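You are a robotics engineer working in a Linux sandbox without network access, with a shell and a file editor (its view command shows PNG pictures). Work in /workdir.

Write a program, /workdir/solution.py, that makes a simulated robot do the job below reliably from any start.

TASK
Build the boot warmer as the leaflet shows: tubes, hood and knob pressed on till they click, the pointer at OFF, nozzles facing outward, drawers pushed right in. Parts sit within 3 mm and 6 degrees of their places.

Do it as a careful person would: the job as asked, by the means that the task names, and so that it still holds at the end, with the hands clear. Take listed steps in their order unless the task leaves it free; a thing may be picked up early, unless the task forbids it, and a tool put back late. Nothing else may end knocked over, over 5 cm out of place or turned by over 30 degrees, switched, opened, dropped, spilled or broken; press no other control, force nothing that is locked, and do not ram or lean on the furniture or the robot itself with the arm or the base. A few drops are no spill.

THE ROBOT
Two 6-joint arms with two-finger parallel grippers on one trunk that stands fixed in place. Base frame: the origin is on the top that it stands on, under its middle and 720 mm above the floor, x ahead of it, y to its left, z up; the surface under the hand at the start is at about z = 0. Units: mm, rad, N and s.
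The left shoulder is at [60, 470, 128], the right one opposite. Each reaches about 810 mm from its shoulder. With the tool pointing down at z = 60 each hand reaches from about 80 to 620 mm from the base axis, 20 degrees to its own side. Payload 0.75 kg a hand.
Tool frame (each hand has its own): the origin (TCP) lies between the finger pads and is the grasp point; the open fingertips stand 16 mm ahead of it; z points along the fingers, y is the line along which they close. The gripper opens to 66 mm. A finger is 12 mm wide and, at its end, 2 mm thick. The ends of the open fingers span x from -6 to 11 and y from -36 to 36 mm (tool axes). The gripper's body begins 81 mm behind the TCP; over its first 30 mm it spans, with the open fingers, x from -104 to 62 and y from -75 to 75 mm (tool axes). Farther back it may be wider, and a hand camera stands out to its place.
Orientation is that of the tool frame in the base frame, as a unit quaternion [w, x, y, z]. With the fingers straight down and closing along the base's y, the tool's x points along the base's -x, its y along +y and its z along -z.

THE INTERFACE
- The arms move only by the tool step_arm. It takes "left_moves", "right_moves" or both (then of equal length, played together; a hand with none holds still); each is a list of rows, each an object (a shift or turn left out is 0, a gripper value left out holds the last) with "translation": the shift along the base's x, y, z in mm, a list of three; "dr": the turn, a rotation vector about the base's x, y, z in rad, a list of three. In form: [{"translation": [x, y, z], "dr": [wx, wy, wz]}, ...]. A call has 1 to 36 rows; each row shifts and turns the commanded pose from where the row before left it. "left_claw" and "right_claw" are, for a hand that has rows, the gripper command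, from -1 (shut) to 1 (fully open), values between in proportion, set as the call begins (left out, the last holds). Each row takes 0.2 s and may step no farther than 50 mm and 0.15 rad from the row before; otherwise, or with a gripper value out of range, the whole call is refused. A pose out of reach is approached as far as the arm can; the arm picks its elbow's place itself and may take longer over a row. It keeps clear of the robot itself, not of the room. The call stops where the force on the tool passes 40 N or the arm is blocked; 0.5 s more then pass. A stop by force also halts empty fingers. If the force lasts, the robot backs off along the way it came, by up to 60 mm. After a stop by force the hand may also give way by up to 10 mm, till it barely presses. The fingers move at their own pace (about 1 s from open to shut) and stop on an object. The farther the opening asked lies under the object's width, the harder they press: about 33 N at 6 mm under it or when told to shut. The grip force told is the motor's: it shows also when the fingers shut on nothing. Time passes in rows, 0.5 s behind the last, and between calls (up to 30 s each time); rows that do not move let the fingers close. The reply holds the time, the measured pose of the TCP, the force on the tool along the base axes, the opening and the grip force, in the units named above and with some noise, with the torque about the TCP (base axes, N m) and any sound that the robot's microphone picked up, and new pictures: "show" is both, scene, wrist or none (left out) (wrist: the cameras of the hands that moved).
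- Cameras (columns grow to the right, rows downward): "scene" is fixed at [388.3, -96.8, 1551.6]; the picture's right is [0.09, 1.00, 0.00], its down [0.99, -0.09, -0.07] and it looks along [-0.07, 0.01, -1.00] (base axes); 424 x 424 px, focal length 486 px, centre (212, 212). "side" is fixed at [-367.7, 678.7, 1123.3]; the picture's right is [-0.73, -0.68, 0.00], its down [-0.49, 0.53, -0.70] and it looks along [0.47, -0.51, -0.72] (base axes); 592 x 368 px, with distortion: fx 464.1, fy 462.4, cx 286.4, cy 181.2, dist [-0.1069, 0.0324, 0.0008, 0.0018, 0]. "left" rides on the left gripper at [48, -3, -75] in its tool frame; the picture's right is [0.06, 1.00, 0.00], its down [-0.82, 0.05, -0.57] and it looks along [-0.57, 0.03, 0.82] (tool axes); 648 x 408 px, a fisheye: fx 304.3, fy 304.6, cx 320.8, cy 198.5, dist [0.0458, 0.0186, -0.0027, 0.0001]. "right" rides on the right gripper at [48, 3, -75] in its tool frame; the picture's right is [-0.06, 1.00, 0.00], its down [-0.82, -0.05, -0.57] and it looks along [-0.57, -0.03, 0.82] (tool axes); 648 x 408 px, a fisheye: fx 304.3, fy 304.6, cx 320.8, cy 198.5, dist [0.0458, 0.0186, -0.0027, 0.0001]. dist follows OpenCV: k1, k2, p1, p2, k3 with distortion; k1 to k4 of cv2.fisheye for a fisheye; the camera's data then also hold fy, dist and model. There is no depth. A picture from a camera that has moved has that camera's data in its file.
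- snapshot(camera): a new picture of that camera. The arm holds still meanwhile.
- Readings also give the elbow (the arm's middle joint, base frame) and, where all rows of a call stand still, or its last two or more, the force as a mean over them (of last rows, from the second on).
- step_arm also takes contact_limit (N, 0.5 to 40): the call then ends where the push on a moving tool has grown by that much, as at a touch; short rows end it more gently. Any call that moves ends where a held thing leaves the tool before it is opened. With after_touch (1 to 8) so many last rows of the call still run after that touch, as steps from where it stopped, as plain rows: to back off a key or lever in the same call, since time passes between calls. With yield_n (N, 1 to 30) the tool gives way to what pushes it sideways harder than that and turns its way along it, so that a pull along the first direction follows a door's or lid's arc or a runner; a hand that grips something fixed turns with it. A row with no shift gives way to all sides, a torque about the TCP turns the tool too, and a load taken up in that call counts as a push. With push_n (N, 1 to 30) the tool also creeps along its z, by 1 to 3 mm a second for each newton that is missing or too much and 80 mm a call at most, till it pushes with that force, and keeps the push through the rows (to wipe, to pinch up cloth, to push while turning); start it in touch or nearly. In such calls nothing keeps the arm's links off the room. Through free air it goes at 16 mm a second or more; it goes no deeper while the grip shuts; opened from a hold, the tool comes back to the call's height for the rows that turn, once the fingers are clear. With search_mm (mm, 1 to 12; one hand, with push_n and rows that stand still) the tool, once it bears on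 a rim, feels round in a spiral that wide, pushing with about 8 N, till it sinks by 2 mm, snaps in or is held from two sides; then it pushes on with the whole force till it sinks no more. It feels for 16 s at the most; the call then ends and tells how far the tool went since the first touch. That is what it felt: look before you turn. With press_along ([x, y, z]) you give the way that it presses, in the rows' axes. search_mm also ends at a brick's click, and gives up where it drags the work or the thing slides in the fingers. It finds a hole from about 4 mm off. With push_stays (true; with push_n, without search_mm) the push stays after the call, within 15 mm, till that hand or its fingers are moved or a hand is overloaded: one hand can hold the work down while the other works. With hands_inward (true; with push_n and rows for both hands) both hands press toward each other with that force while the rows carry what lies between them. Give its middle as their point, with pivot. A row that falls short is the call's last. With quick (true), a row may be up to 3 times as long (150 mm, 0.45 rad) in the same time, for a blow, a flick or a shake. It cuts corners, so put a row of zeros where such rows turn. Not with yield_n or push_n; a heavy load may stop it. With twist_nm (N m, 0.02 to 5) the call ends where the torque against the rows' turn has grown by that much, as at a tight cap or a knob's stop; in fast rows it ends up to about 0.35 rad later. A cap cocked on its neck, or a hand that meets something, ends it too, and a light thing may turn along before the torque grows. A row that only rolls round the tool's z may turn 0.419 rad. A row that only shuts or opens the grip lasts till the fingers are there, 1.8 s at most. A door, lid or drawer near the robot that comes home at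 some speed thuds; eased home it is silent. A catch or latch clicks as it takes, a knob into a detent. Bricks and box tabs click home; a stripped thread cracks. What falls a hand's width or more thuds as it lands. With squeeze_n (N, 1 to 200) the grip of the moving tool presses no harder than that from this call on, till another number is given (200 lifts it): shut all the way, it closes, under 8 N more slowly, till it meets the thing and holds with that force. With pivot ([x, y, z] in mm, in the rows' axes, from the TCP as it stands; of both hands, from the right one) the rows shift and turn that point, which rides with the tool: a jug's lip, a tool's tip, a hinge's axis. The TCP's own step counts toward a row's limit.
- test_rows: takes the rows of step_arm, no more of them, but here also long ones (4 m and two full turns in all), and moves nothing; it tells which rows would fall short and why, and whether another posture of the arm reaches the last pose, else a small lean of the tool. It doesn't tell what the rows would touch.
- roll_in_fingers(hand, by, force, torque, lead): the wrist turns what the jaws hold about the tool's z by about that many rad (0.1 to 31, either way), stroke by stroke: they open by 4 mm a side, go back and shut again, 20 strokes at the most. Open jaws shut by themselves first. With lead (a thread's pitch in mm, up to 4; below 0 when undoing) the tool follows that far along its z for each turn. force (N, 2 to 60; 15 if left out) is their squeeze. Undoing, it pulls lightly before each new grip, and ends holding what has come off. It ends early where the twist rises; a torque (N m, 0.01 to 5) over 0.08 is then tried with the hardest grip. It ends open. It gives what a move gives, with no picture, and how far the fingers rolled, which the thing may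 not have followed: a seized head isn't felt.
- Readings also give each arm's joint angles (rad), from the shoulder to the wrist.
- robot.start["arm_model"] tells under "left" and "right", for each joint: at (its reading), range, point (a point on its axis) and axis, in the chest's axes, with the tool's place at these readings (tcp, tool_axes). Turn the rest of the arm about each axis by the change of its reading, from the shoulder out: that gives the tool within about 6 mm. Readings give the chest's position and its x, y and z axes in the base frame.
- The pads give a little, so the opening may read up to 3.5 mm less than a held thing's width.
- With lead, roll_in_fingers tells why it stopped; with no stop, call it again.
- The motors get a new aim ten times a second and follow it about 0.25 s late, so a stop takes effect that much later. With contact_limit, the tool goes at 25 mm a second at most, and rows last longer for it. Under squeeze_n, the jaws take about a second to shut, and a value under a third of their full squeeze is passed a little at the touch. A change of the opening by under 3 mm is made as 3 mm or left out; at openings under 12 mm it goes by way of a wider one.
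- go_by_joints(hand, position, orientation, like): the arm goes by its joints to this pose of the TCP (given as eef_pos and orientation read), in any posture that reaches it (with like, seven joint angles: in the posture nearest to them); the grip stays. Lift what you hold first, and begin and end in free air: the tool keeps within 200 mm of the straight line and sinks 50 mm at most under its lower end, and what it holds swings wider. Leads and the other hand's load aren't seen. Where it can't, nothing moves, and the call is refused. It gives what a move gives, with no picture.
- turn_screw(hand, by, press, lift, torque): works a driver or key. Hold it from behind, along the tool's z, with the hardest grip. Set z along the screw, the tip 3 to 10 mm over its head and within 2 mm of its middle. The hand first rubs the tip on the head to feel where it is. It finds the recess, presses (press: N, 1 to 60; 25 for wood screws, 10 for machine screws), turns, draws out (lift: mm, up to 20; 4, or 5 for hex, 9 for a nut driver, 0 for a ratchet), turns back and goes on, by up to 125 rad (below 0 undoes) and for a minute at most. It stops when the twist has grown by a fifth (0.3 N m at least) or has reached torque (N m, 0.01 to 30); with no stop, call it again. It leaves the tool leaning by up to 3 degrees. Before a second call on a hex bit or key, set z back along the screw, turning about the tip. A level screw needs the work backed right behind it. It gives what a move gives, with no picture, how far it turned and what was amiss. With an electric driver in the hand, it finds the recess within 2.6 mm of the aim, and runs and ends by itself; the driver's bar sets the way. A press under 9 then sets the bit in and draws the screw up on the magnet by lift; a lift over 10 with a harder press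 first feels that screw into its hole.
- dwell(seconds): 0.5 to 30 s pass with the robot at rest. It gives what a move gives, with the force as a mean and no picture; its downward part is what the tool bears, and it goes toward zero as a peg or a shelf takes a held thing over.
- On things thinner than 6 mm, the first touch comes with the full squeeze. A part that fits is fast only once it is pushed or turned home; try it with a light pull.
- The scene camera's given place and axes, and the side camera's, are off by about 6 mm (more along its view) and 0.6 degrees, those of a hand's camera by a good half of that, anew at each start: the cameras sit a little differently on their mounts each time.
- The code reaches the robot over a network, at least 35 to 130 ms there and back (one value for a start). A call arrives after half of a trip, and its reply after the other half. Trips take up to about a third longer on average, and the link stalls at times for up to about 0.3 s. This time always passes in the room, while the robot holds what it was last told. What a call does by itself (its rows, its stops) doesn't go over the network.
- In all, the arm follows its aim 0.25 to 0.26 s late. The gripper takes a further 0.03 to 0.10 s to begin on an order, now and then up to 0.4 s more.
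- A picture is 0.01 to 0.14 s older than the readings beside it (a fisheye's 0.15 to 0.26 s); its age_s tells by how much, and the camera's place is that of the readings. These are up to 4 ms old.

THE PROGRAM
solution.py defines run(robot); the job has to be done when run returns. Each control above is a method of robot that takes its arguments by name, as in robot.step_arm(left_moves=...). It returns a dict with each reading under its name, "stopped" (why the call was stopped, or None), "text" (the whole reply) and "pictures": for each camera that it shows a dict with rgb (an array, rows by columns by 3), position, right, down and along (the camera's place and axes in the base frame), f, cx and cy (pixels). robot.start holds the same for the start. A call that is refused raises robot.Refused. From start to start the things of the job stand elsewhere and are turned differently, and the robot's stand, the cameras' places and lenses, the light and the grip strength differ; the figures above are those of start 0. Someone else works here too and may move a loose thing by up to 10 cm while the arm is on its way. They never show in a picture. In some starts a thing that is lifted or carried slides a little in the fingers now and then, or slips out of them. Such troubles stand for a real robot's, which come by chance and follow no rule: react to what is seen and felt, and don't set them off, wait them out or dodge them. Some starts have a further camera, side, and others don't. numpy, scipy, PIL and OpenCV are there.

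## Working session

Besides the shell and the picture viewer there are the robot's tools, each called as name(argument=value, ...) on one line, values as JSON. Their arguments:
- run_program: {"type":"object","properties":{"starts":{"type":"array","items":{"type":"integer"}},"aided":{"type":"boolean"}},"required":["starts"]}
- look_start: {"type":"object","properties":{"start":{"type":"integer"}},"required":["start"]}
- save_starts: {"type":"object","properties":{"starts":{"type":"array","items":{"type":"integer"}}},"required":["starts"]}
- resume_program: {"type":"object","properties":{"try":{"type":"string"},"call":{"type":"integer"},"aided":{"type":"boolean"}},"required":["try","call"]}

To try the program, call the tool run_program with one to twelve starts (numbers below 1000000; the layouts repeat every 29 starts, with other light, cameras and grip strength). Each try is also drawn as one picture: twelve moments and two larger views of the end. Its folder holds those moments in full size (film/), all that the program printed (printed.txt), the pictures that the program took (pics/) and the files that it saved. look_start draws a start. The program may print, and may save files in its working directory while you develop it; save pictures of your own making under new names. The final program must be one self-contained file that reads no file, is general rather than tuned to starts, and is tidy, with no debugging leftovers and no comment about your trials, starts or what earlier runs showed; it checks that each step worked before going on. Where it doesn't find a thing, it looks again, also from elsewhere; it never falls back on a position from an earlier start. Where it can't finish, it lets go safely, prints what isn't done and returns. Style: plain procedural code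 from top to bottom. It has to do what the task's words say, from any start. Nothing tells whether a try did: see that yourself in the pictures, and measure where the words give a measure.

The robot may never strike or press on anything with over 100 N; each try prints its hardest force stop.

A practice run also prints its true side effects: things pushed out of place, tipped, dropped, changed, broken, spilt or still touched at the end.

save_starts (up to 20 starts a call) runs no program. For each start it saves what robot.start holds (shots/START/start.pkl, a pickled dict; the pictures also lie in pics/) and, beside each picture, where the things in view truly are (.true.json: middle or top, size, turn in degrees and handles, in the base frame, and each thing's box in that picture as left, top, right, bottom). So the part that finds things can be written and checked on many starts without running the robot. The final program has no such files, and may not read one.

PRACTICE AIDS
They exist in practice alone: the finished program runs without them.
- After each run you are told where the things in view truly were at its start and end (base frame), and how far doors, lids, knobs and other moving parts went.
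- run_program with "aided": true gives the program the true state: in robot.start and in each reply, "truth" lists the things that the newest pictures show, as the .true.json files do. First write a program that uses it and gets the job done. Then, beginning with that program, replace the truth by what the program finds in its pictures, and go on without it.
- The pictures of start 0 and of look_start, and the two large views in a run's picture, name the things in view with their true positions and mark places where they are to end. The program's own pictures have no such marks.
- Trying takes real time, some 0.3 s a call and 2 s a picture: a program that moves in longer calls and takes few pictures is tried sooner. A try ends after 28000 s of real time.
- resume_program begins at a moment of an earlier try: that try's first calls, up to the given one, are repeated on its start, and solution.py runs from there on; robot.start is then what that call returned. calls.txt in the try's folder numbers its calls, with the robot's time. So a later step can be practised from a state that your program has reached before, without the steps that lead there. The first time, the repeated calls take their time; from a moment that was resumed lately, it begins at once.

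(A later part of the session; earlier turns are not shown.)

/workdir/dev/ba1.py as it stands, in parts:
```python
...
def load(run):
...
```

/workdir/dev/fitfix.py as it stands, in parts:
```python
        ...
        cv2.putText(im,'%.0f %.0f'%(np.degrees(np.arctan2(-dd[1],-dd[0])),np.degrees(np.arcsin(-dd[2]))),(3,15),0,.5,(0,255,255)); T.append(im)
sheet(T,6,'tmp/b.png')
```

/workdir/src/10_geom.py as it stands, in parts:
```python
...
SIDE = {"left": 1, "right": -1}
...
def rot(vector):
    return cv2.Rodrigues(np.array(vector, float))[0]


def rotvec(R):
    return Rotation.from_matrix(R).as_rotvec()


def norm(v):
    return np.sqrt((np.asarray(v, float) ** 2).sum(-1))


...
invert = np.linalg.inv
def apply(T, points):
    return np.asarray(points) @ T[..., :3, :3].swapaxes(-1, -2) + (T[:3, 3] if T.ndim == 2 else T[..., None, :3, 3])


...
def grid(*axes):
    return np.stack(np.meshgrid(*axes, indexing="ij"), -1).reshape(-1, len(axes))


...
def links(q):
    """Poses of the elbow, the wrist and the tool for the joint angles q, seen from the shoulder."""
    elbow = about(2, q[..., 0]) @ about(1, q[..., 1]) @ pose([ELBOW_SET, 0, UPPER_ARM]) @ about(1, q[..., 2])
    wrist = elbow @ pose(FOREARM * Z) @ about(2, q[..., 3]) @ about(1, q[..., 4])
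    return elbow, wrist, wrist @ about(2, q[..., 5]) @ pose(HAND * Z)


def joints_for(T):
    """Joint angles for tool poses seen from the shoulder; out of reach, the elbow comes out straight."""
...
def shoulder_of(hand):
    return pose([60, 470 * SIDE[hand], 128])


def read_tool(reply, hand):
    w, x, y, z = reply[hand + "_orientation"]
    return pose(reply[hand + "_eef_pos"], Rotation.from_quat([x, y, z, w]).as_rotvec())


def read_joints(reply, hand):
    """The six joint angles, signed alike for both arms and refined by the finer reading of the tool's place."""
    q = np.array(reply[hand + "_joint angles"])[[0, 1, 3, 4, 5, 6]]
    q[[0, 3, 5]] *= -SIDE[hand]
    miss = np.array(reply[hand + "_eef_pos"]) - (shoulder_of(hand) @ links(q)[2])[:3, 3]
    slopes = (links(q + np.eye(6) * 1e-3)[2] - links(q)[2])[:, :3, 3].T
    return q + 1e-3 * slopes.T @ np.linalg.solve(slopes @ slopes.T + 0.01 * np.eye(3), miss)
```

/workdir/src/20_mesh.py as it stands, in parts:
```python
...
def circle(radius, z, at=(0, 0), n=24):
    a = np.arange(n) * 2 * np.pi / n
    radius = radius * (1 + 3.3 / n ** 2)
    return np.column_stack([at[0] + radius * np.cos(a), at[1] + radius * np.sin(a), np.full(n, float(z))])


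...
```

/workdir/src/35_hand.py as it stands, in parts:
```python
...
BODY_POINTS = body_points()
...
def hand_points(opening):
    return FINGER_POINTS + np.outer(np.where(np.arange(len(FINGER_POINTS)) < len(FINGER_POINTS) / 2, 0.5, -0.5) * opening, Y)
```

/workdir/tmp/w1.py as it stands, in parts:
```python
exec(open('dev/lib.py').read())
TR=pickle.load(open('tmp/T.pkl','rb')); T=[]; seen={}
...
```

View /workdir/tmp/a.png

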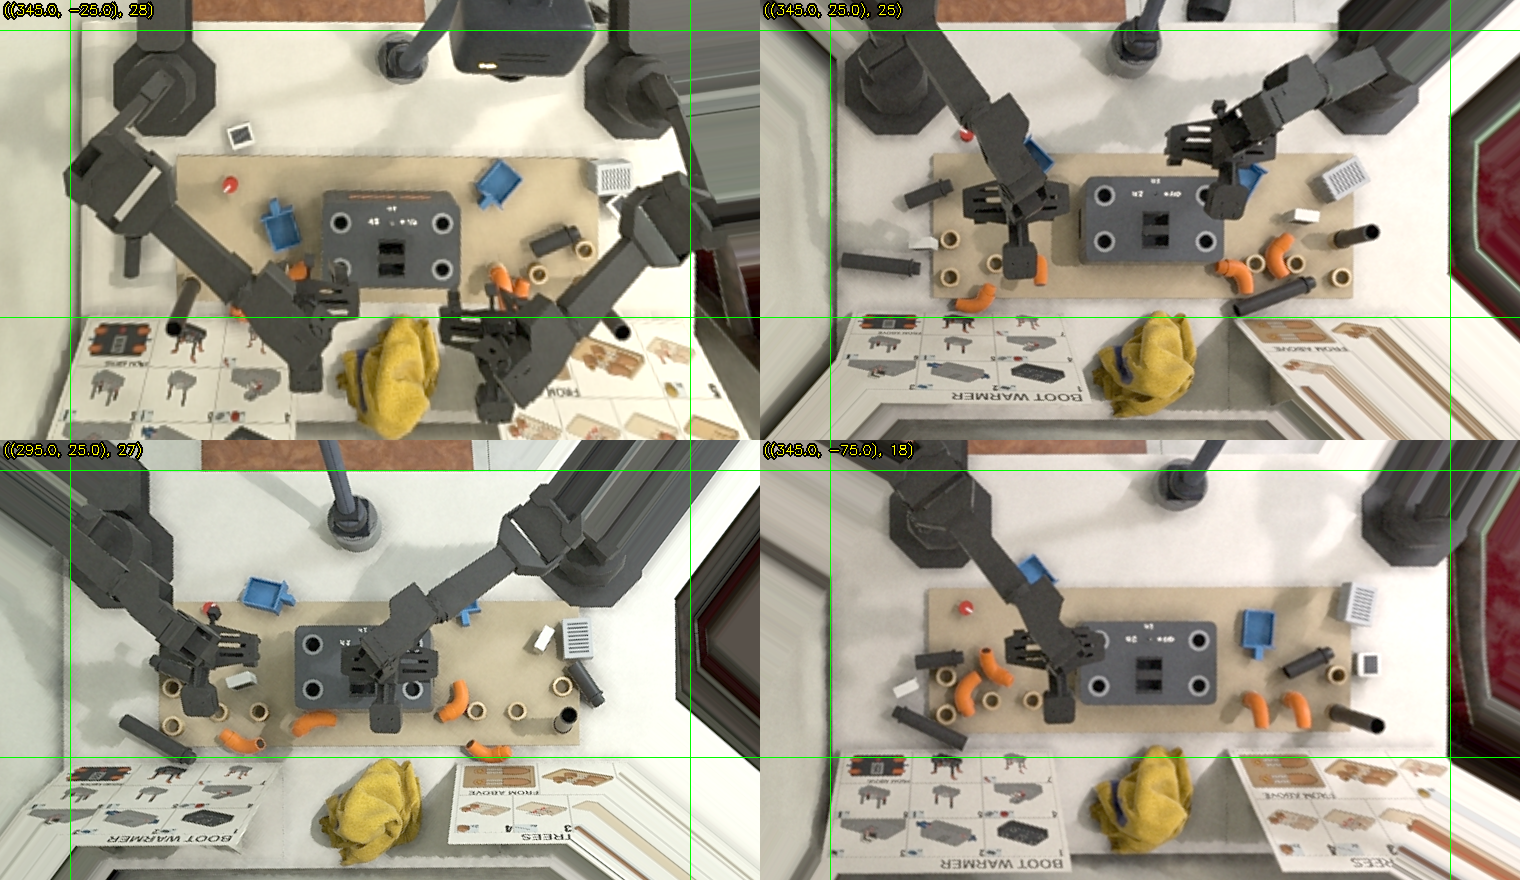

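```bash
cd /workdir; cat > tmp/t1.py <<'E'
exec(open('dev/lib.py').read())
import re,collections
out=pickle.load(open('runs/010_start24/log.pkl','rb'))
print(collections.Counter(m for o in out for m in re.findall(r'\(row \d+: ([^;]*);',o[2]['text'])))
OK=[];BAD=[];FAR=[]
for i,(h,qs,r) in enumerate(out):
    m=re.search(r'row (\d+)',r['text']); k=int(m.group(1)) if m else 99
    if i%150>=115:
        if m: FAR.append((h,k,(shoulder_of(h)@links(qs[k])[2])[:3,3]))
        continue
    for j in range(19,37):
        if j<k: OK.append((h,qs[j]))
        elif j==k: BAD.append((h,qs[j]))
print(len(OK),len(BAD),FAR)
pickle.dump((OK,BAD),open('tmp/keep.pkl','wb'))
def pts(q):
    e,w,t=links(q); P=np.vstack([apply(t,hand_points(66)),apply(t,BODY_POINTS)]); return P+[0,0,128]
im=np.full((700,1400,3),255,np.uint8)
for h,q in OK:
    P=pts(q); r=np.hypot(P[:,0],P[:,1]); k=(r<230)&(P[:,2]>0)&(P[:,2]<230); im[(699-P[k,2]*3).astype(int),(r[k]*3).astype(int)]=(0,160,0)
    k=(P[:,2]<60)&(r<170); im[(350-P[k,1]*2*-SIDE[h]).astype(int),(1050+P[k,0]*2).astype(int)]=(0,160,0)
for h,q in BAD:
    P=pts(q); r=np.hypot(P[:,0],P[:,1]); 
    for sl in (slice(0,699),slice(699,None)):
        k=np.argmin(r[sl]); cv2.circle(im,(int(r[sl][k]*3),int(699-P[sl][k,2]*3)),4,(0,0,255) if sl.start==0 else (255,0,0),-1)
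for a in range(0,230,20): cv2.putText(im,str(a),(a*3,695),0,.4,(0,0,0)); cv2.putText(im,str(a),(0,699-a*3),0,.4,(0,0,0))
cv2.circle(im,(1050,350),220,(0,0,0)); cv2.imwrite('tmp/b.png',im)
E
python tmp/t1.py
```

```text
Counter({"the arm would meet the robot's body": 117})
3602 85 [('left', 16, array([110.17,  -2.9 , 198.  ])), ('left', 30, array([ 0.45, 89.7 , 66.96])), ('left', 17, array([ 19.99,  50.3 , 198.58])), ('left', 18, array([ 18.8 , 103.03, 163.86])), ('left', 24, array([ 56.  ,  30.62, 108.21])), ('left', 23, array([ 41.31,  -6.4 , 148.12])), ('left', 34, array([74.58, 76.84, 30.02])), ('left', 18, array([ 44.33,   8.87, 151.42])), ('left', 25, array([ 64.98, -24.39,  88.81])), ('left', 18, array([-19.96,  48.38, 182.96])), ('left', 15, array([ 91.95,  33.39, 193.94])), ('left', 18, array([ 23.36,  -7.59, 159.83])), ('left', 21, array([ -2.94,  75.91, 176.4 ])), ('left', 23, array([ 41.25,  -7.84, 102.75])), ('right', 31, array([ 21.02, -36.9 ,  62.39])), ('right', 17, array([ 14.3 , -48.06, 171.63])), ('right', 18, array([145.42,  -8.3 , 153.34])), ('right', 18, array([ 23.95, -13.5 , 178.13])), ('right', 17, array([ 66.26, -83.21, 164.14])), ('right', 17, array([ 65.26, -12.14, 142.79])), ('right', 17, array([ 81.91,  21.41, 161.07])), ('right', 21, array([ 67.27,  36.15, 157.09])), ('right', 25, array([49.27,  2.38, 90.31])), ('right', 18, array([ 31.94, -46.26, 150.91])), ('right', 18, array([ 67.21, -95.5 , 119.89])), ('right', 34, array([ 21.03, -63.54,  89.78])), ('right', 18, array([ 59.93, -59.25, 153.85])), ('right', 23, array([ 41.96, -50.84, 126.95])), ('right', 36, array([99.86, 19.43, 18.9 ])), ('right', 18, array([-13.12, -20.88, 159.3 ])), ('right', 19, array([ 27.26, -33.82, 164.43])), ('right', 18, array([ 65.36,  -3.71, 115.74]))]
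```

View /workdir/tmp/b.png

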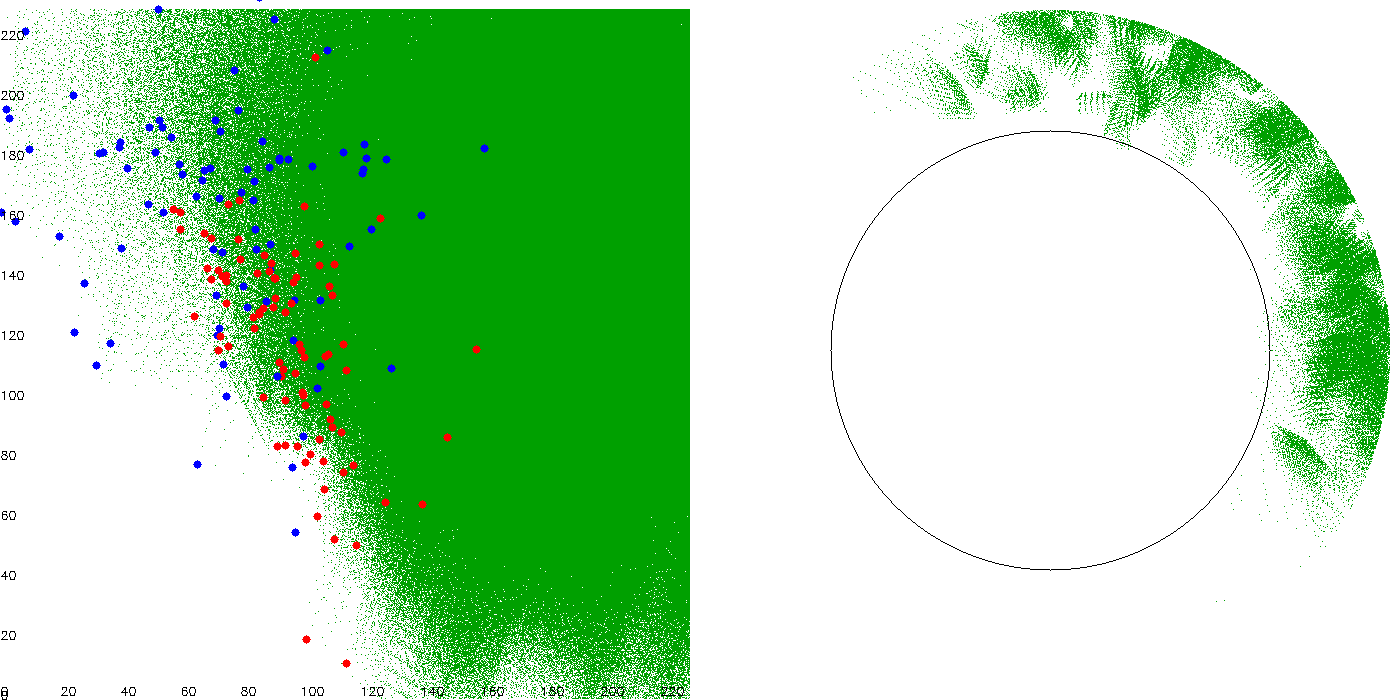

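```bash
cd /workdir; cat > tmp/t2.py <<'E'
exec(open('dev/lib.py').read())
OK,BAD=pickle.load(open('tmp/keep.pkl','rb'))
log,shots=pickle.load(open('runs/009_start24/log.pkl','rb'))
X2=[(h,read_joints(log[i-1][2],h)) for i,h in ((56,'left'),(83,'right'))]
def P(L,pts): return apply(links(np.array([q for h,q in L]))[2],pts)+[0,0,128]
pts=grid(np.arange(-60,41,10.),np.arange(-60,61,20.),np.arange(-160,21,10.))
A,B,C=P(OK,pts),P(BAD,pts),P(X2,pts); left=np.ones(len(BAD),bool)
def d(P,r,h): return np.hypot(np.maximum(np.hypot(P[...,0],P[...,1])-r,0),np.maximum(P[...,2]-h,0))
for it in range(5):
    best=None
    for r in (0,30,60,90):
      for h in range(0,200,15):
        R=d(A,r,h).min(0); n=(d(B,r,h)[left]<R).sum(0); k=n.argmax()
        if best is None or n[k]>best[0]: best=(n[k],r,h,k,R[k])
    n,r,h,k,R=best; print(n,r,h,pts[k],R,d(C,r,h)[:,k]); left&=d(B,r,h)[:,k]>=R
print(left.sum(), np.array([q for h,q in OK])[:,2].max(), np.sort(np.array([q for h,q in BAD])[left,2]))
for i in range(78,84): r=log[i-1][2]; print(r['right_eef_pos'],read_joints(r,'right'),np.sum([x.get('translation',[0,0,0]) for x in log[i-1][1]['right_moves']],0),r['right_ft_force'])
E
python tmp/t2.py
```

```text
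9 0 30 [  0. -20. -40.] 145.87768350430673 [162.68 149.95]
8 30 0 [ 0. 60.  0.] 98.35261284040197 [199.44 179.5 ]
7 0 120 [ -40.    0. -120.] 105.40464711711479 [220.18 204.  ]
6 0 0 [  0. -40.  20.] 118.78622465613729 [132.97 118.57]
6 0 135 [  10.    0. -150.] 137.5553971149245 [196.35 178.09]
49 2.834486659014608 [2.27 2.35 2.37 2.4  2.4  2.41 2.43 2.44 2.46 2.48 2.49 2.53 2.53 2.53 2.53 2.53 2.54 2.55 2.56 2.57 2.59 2.59 2.6  2.6  2.61 2.63 2.64 2.64 2.65 2.66 2.66 2.67 2.67 2.7  2.7  2.7  2.71 2.71 2.71
 2.72 2.72 2.73 2.73 2.74 2.74 2.75 2.79 2.82 2.82]
[196.6, -410.6, 51.5] [-0.06 -0.29  2.6   0.37  1.18  0.19] [ -5.44  12.82 -31.2 ] [1.8, -0.7, 1.9]
[196.5, -410.6, 51.5] [-0.06 -0.29  2.6   0.37  1.18  0.19] [ -4.23  13.14 -29.84] [0.0, -0.1, 2.0]
[196.3, -410.6, 51.4] [-0.06 -0.29  2.6   0.37  1.18  0.19] [ -4.11  13.14 -29.82] [0.9, -0.5, 1.4]
[196.2, -410.5, 51.3] [-0.06 -0.29  2.6   0.37  1.18  0.19] [ -3.91  13.14 -29.72] [0.3, -1.0, 2.1]
[195.8, -410.3, 51.0] [-0.06 -0.29  2.6   0.37  1.18  0.19] [ -3.81  13.06 -29.65] [0.4, -0.7, 2.0]
[195.7, -410.3, 50.9] [-0.06 -0.29  2.6   0.37  1.18  0.19] [ -3.41  12.9  -29.4 ] [0.8, -0.7, 0.6]
```

```bash
cd /workdir; cat > tmp/t3.py <<'E'
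exec(open('dev/lib.py').read())
import re
out=pickle.load(open('runs/010_start24/log.pkl','rb')); log,shots=pickle.load(open('runs/009_start24/log.pkl','rb'))
Q=[];lab=[]
for i,(h,qs,r) in enumerate(out):
    if i%150>=115: continue
    m=re.search(r'row (\d+)',r['text']); k=int(m.group(1)) if m else 99
    for j in range(19,37):
        if j<k-1 and (j>k-5 or j>33): Q.append(qs[j]); lab.append(0)
        elif k<=j<=k+1: Q.append(qs[j]); lab.append(1)
Q=np.array(Q+[read_joints(log[i-1][2],h) for i,h in ((56,'left'),(83,'right'))]); lab=np.array(lab); print(len(lab),lab.sum())
E_,W_,T_=links(Q)
def best(d):
    o=np.argsort(d[:-2]); e=np.cumsum(1-lab[o])+lab.sum()-np.cumsum(lab[o]); k=e.argmin(); return int(e[k]),round(d[o[k]],1),d[-2:].round()
res=[]
F=hand_points(66)[::3]; rail=BODY_POINTS[(BODY_POINTS[:,2]>-101)&(BODY_POINTS[:,0]>-15)&(BODY_POINTS[:,0]<40)][::2]
for name,pts in dict(F=F,FR=np.vstack([F,rail]),ALL=np.vstack([F,BODY_POINTS[::2]]),R=rail,AX=np.outer(np.arange(-130,16,10),Z)).items():
    P=apply(T_,pts)+[0,0,128]; r=np.hypot(P[...,0],P[...,1]); z=P[...,2]
    for sl in (0,.2,.4,.6,.8,1.):
        for top in (60,80,100,130,160,200):
            res.append((*best(np.maximum((r+sl*z)/np.hypot(1,sl)-100,z-top).min(1)),name,sl,top))
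    up=np.linspace(0,1,12)[:,None,None]*E_[:,:3,3]+[0,0,128]
    res.append((*best(norm(P[None]-up[:,:,None]).min((0,2))),name,'upper'))
for r in sorted(res,key=lambda r:r[0])[:8]: print(r)
print([r for r in res if r[-1]=='upper'])
E
python tmp/t3.py
```

```text
851 166
(74, np.float64(9.9), array([15.,  4.]), 'F', 0, 80)
(75, np.float64(10.4), array([15.,  4.]), 'ALL', 0, 80)
(76, np.float64(9.9), array([15.,  4.]), 'FR', 0, 80)
(79, np.float64(26.2), array([28., 16.]), 'F', 0.2, 60)
(83, np.float64(24.8), array([28., 16.]), 'ALL', 0.2, 60)
(84, np.float64(24.8), array([28., 16.]), 'FR', 0.2, 60)
(91, np.float64(18.1), array([16.,  7.]), 'F', 0, 60)
(93, np.float64(30.1), array([32., 20.]), 'F', 0.4, 60)
[(161, np.float64(76.3), array([122., 103.]), 'F', 'upper'), (156, np.float64(59.1), array([110.,  95.]), 'FR', 'upper'), (154, np.float64(27.1), array([110.,  95.]), 'ALL', 'upper'), (154, np.float64(74.5), array([110.,  95.]), 'R', 'upper'), (164, np.float64(118.3), array([183., 159.]), 'AX', 'upper')]
```

```bash
cd /workdir; cat >> tmp/t3.py <<'E'
from scipy.optimize import differential_evolution
for name,pts in dict(FR=np.vstack([F[::2],rail[::2]]),ALL=np.vstack([F[::2],BODY_POINTS[::4]])).items():
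  P=(apply(T_,pts)+[0,0,128]).astype(np.float32); x,y,z=np.moveaxis(P,-1,0); y=abs(y); r=np.hypot(x,y); u=x*np.cos(Q[:,:1])+P[...,1]*np.sin(Q[:,:1]); v=abs(-x*np.sin(Q[:,:1])+P[...,1]*np.cos(Q[:,:1]))
  def dist(p):
    a,c,h,sl,a2,b2,h2,a3=p
    d1=np.maximum(np.hypot(np.maximum(abs(x)-a3+c,0),np.maximum(y-a+c,0))-c+sl*z,z-h)
    d2=np.maximum(np.maximum(u-a2,v-b2),z-h2)
    return np.minimum(d1,d2).min(1)
  s=differential_evolution(lambda p:np.log1p(np.exp(np.clip(dist(p)[:-2]*(2*lab-1)/2.5,-30,4))).sum(),[(80,140),(20,130),(40,120),(0,.6),(0,110),(0,110),(80,200),(80,140)],maxiter=35,popsize=8,seed=0,polish=False)
  d=dist(s.x); print(name,s.x,((d[:-2]<0)!=lab).sum(),d[-2:],np.sort(d[:-2][lab==1])[-12:],np.sort(d[:-2][lab==0])[:8])
E
python tmp/t3.py | tail -2
```

```text
FR [106.78  82.39  85.68   0.01  28.97  26.81 125.45 110.89] 64 [ 2.61 -4.29] [17.28 20.15 20.8  21.4  21.7  21.96 22.77 26.   30.77 35.9  36.55 39.95] [-7.52 -5.69 -5.48 -5.41 -4.27 -3.92 -3.57 -2.6 ]
ALL [109.99  88.29  83.69   0.03  28.44 105.52 154.34 113.34] 51 [ 2.43 -5.16] [1.86 2.27 2.28 2.72 2.78 2.82 3.14 4.21 4.4  5.12 5.22 6.3 ] [-8.96 -6.73 -4.81 -4.77 -4.61 -4.61 -3.9  -3.7 ]
```

```bash
cd /workdir; cat > tmp/j2.py <<'E'
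exec(open('dev/lib.py').read())
def jac(q):
    T=links(q)[2]; D=links(q+np.eye(6)*1e-4)[2]
    return np.array([np.r_[(d[:3,3]-T[:3,3])/1000,rotvec(d[:3,:3]@T[:3,:3].T)] for d in D])/1e-4
def tau(r,h): return jac(read_joints(r,h))@np.r_[r[h+'_ft_force'],r[h+'_torque']]
L=pickle.load(open('runs/007_start24/log.pkl','rb'))
for h in SIDE:
    T=read_tool(L[0][2],h); A=[];B=[]
    for t,k,r in L[1:]:
        for row in k[h+'_moves']:
            T[:3,3]+=row.get('translation',[0,0,0]); T[:3,:3]=rot(row.get('dr',[0,0,0]))@T[:3,:3]
        if t=='step': A.append(joints_for(invert(shoulder_of(h))@T)-read_joints(r,h)); B.append(tau(r,h))
    A=np.array(A);B=np.array(B); print(h,[(round(np.polyfit(A[:,j],B[:,j],1)[0]),round(np.corrcoef(A[:,j],B[:,j])[0,1],2)) for j in range(6)],B.min(0),B.max(0))
log,_=pickle.load(open('runs/009_start24/log.pkl','rb'))
for i in (19,45-2,44-2,69,70,144,145,191,192):
    n,k,r=log[i-1]; h='left' if 'left_moves' in k else 'right'; p=log[i-2][2]
    if 'push_n' in k: continue
    T=read_tool(p,h); q0=joints_for(invert(shoulder_of(h))@T)
    for row in k[h+'_moves']: T[:3,3]+=row.get('translation',[0,0,0]); T[:3,:3]=rot(row.get('dr',[0,0,0]))@T[:3,:3]
    dl=joints_for(invert(shoulder_of(h))@T)-q0-(read_joints(r,h)-read_joints(p,h)); print(i,dl*1e3,tau(r,h)-tau(p,h),((tau(r,h)-tau(p,h))/dl).round())
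E
python tmp/j2.py
```

```text
left [(-16, np.float64(-0.14)), (-7, np.float64(-0.14)), (-110, np.float64(-0.82)), (-3, np.float64(-0.12)), (-22, np.float64(-0.2)), (0, np.float64(-0.03))] [-0.46 -0.85 -1.67 -0.16 -0.82 -0.06] [0.59 0.38 1.22 0.24 0.71 0.05]
right [(-3, np.float64(-0.04)), (-44, np.float64(-0.48)), (-89, np.float64(-0.77)), (-4, np.float64(-0.2)), (-25, np.float64(-0.28)), (1, np.float64(0.13))] [-0.46 -0.98 -1.26 -0.15 -0.42 -0.05] [0.5  0.82 1.82 0.22 0.91 0.04]
19 [-1.88  6.35  7.02  6.97 -6.38 -0.24] [ 0.63 -4.64 -2.2  -0.28  0.1  -0.03] [-333. -730. -313.  -41.  -15.  114.]
42 [-1.92  7.4   2.17  5.75 -3.03  4.09] [-0.15 -2.77 -1.3  -0.44  0.37 -0.06] [  80. -374. -599.  -77. -122.  -16.]
69 [ 2.27  7.31  7.85 -8.58 -2.31 -2.1 ] [-0.18 -5.91 -3.2   0.88  0.03  0.06] [ -78. -808. -408. -103.  -14.  -30.]
70 [ 2.82 10.68  3.06 -9.29 -3.71 -0.07] [ 0.15 -1.6  -0.45  0.3   0.42  0.04] [  54. -150. -147.  -32. -112. -568.]
144 [-5.51  6.46  5.58  6.26 -2.79  9.62] [ 1.11 -2.66 -0.98 -0.42  0.59 -0.07] [-201. -412. -175.  -68. -211.   -7.]
145 [-6.74  9.99  0.33  9.52 -7.78  3.59] [ 0.56 -2.86 -1.11 -0.63  0.8  -0.12] [  -83.  -286. -3345.   -67.  -103.   -32.]
191 [-3.74  0.13  0.84 -2.27 -5.79 -0.2 ] [-0.09 -0.61  0.52 -0.04  0.47 -0.01] [   25. -4857.   622.    16.   -81.    74.]
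192 [-5.55  1.88 -1.88 -7.69 -9.38  3.21] [ 0.84 -1.63  0.8   0.34  1.21  0.08] [-152. -867. -427.  -44. -129.   24.]
```

```bash
cd /workdir; ls; wc -l src/*.py dev/*.py; ls tmp | head -100; ls runs
```

```text
dev
pics
runs
shots
solution.py
src
start0
tmp
  129 src/10_geom.py
   90 src/20_mesh.py
  179 src/30_vision.py
   32 src/35_hand.py
  112 src/40_things.py
  186 src/50_motion.py
   59 src/70_plan.py
   68 dev/ba1.py
   26 dev/ba2.py
   32 dev/ba3.py
   18 dev/cal24.py
   46 dev/dims.py
   31 dev/e1.py
   33 dev/e2.py
   49 dev/e3.py
   42 dev/e4.py
   97 dev/e5.py
   17 dev/e6.py
   38 dev/fitdims.py
   44 dev/fitfix.py
   26 dev/fitparts.py
   59 dev/kin.py
   28 dev/km1.py
   16 dev/km2.py
   19 dev/lib.py
   27 dev/vis0.py
 1503 total
T.pkl
V.pkl
V2.pkl
V3.pkl
a.png
am.py
b.png
c.png
cal.pkl
f1.py
f2.py
f3.py
f4.py
grid.py
j1.py
j2.py
keep.pkl
log.pkl
m0.png
m10.png
m20.png
mock.py
mock2.py
mont.py
o1.py
p1.py
pf.pkl
t1.py
t2.py
t3.py
tr.py
up.py
v1.py
v2.py
w1.py
003_start5
004_start5
005_start24
005_start6
006_start24
007_start24
008_start24
009_start24
010_start24
```

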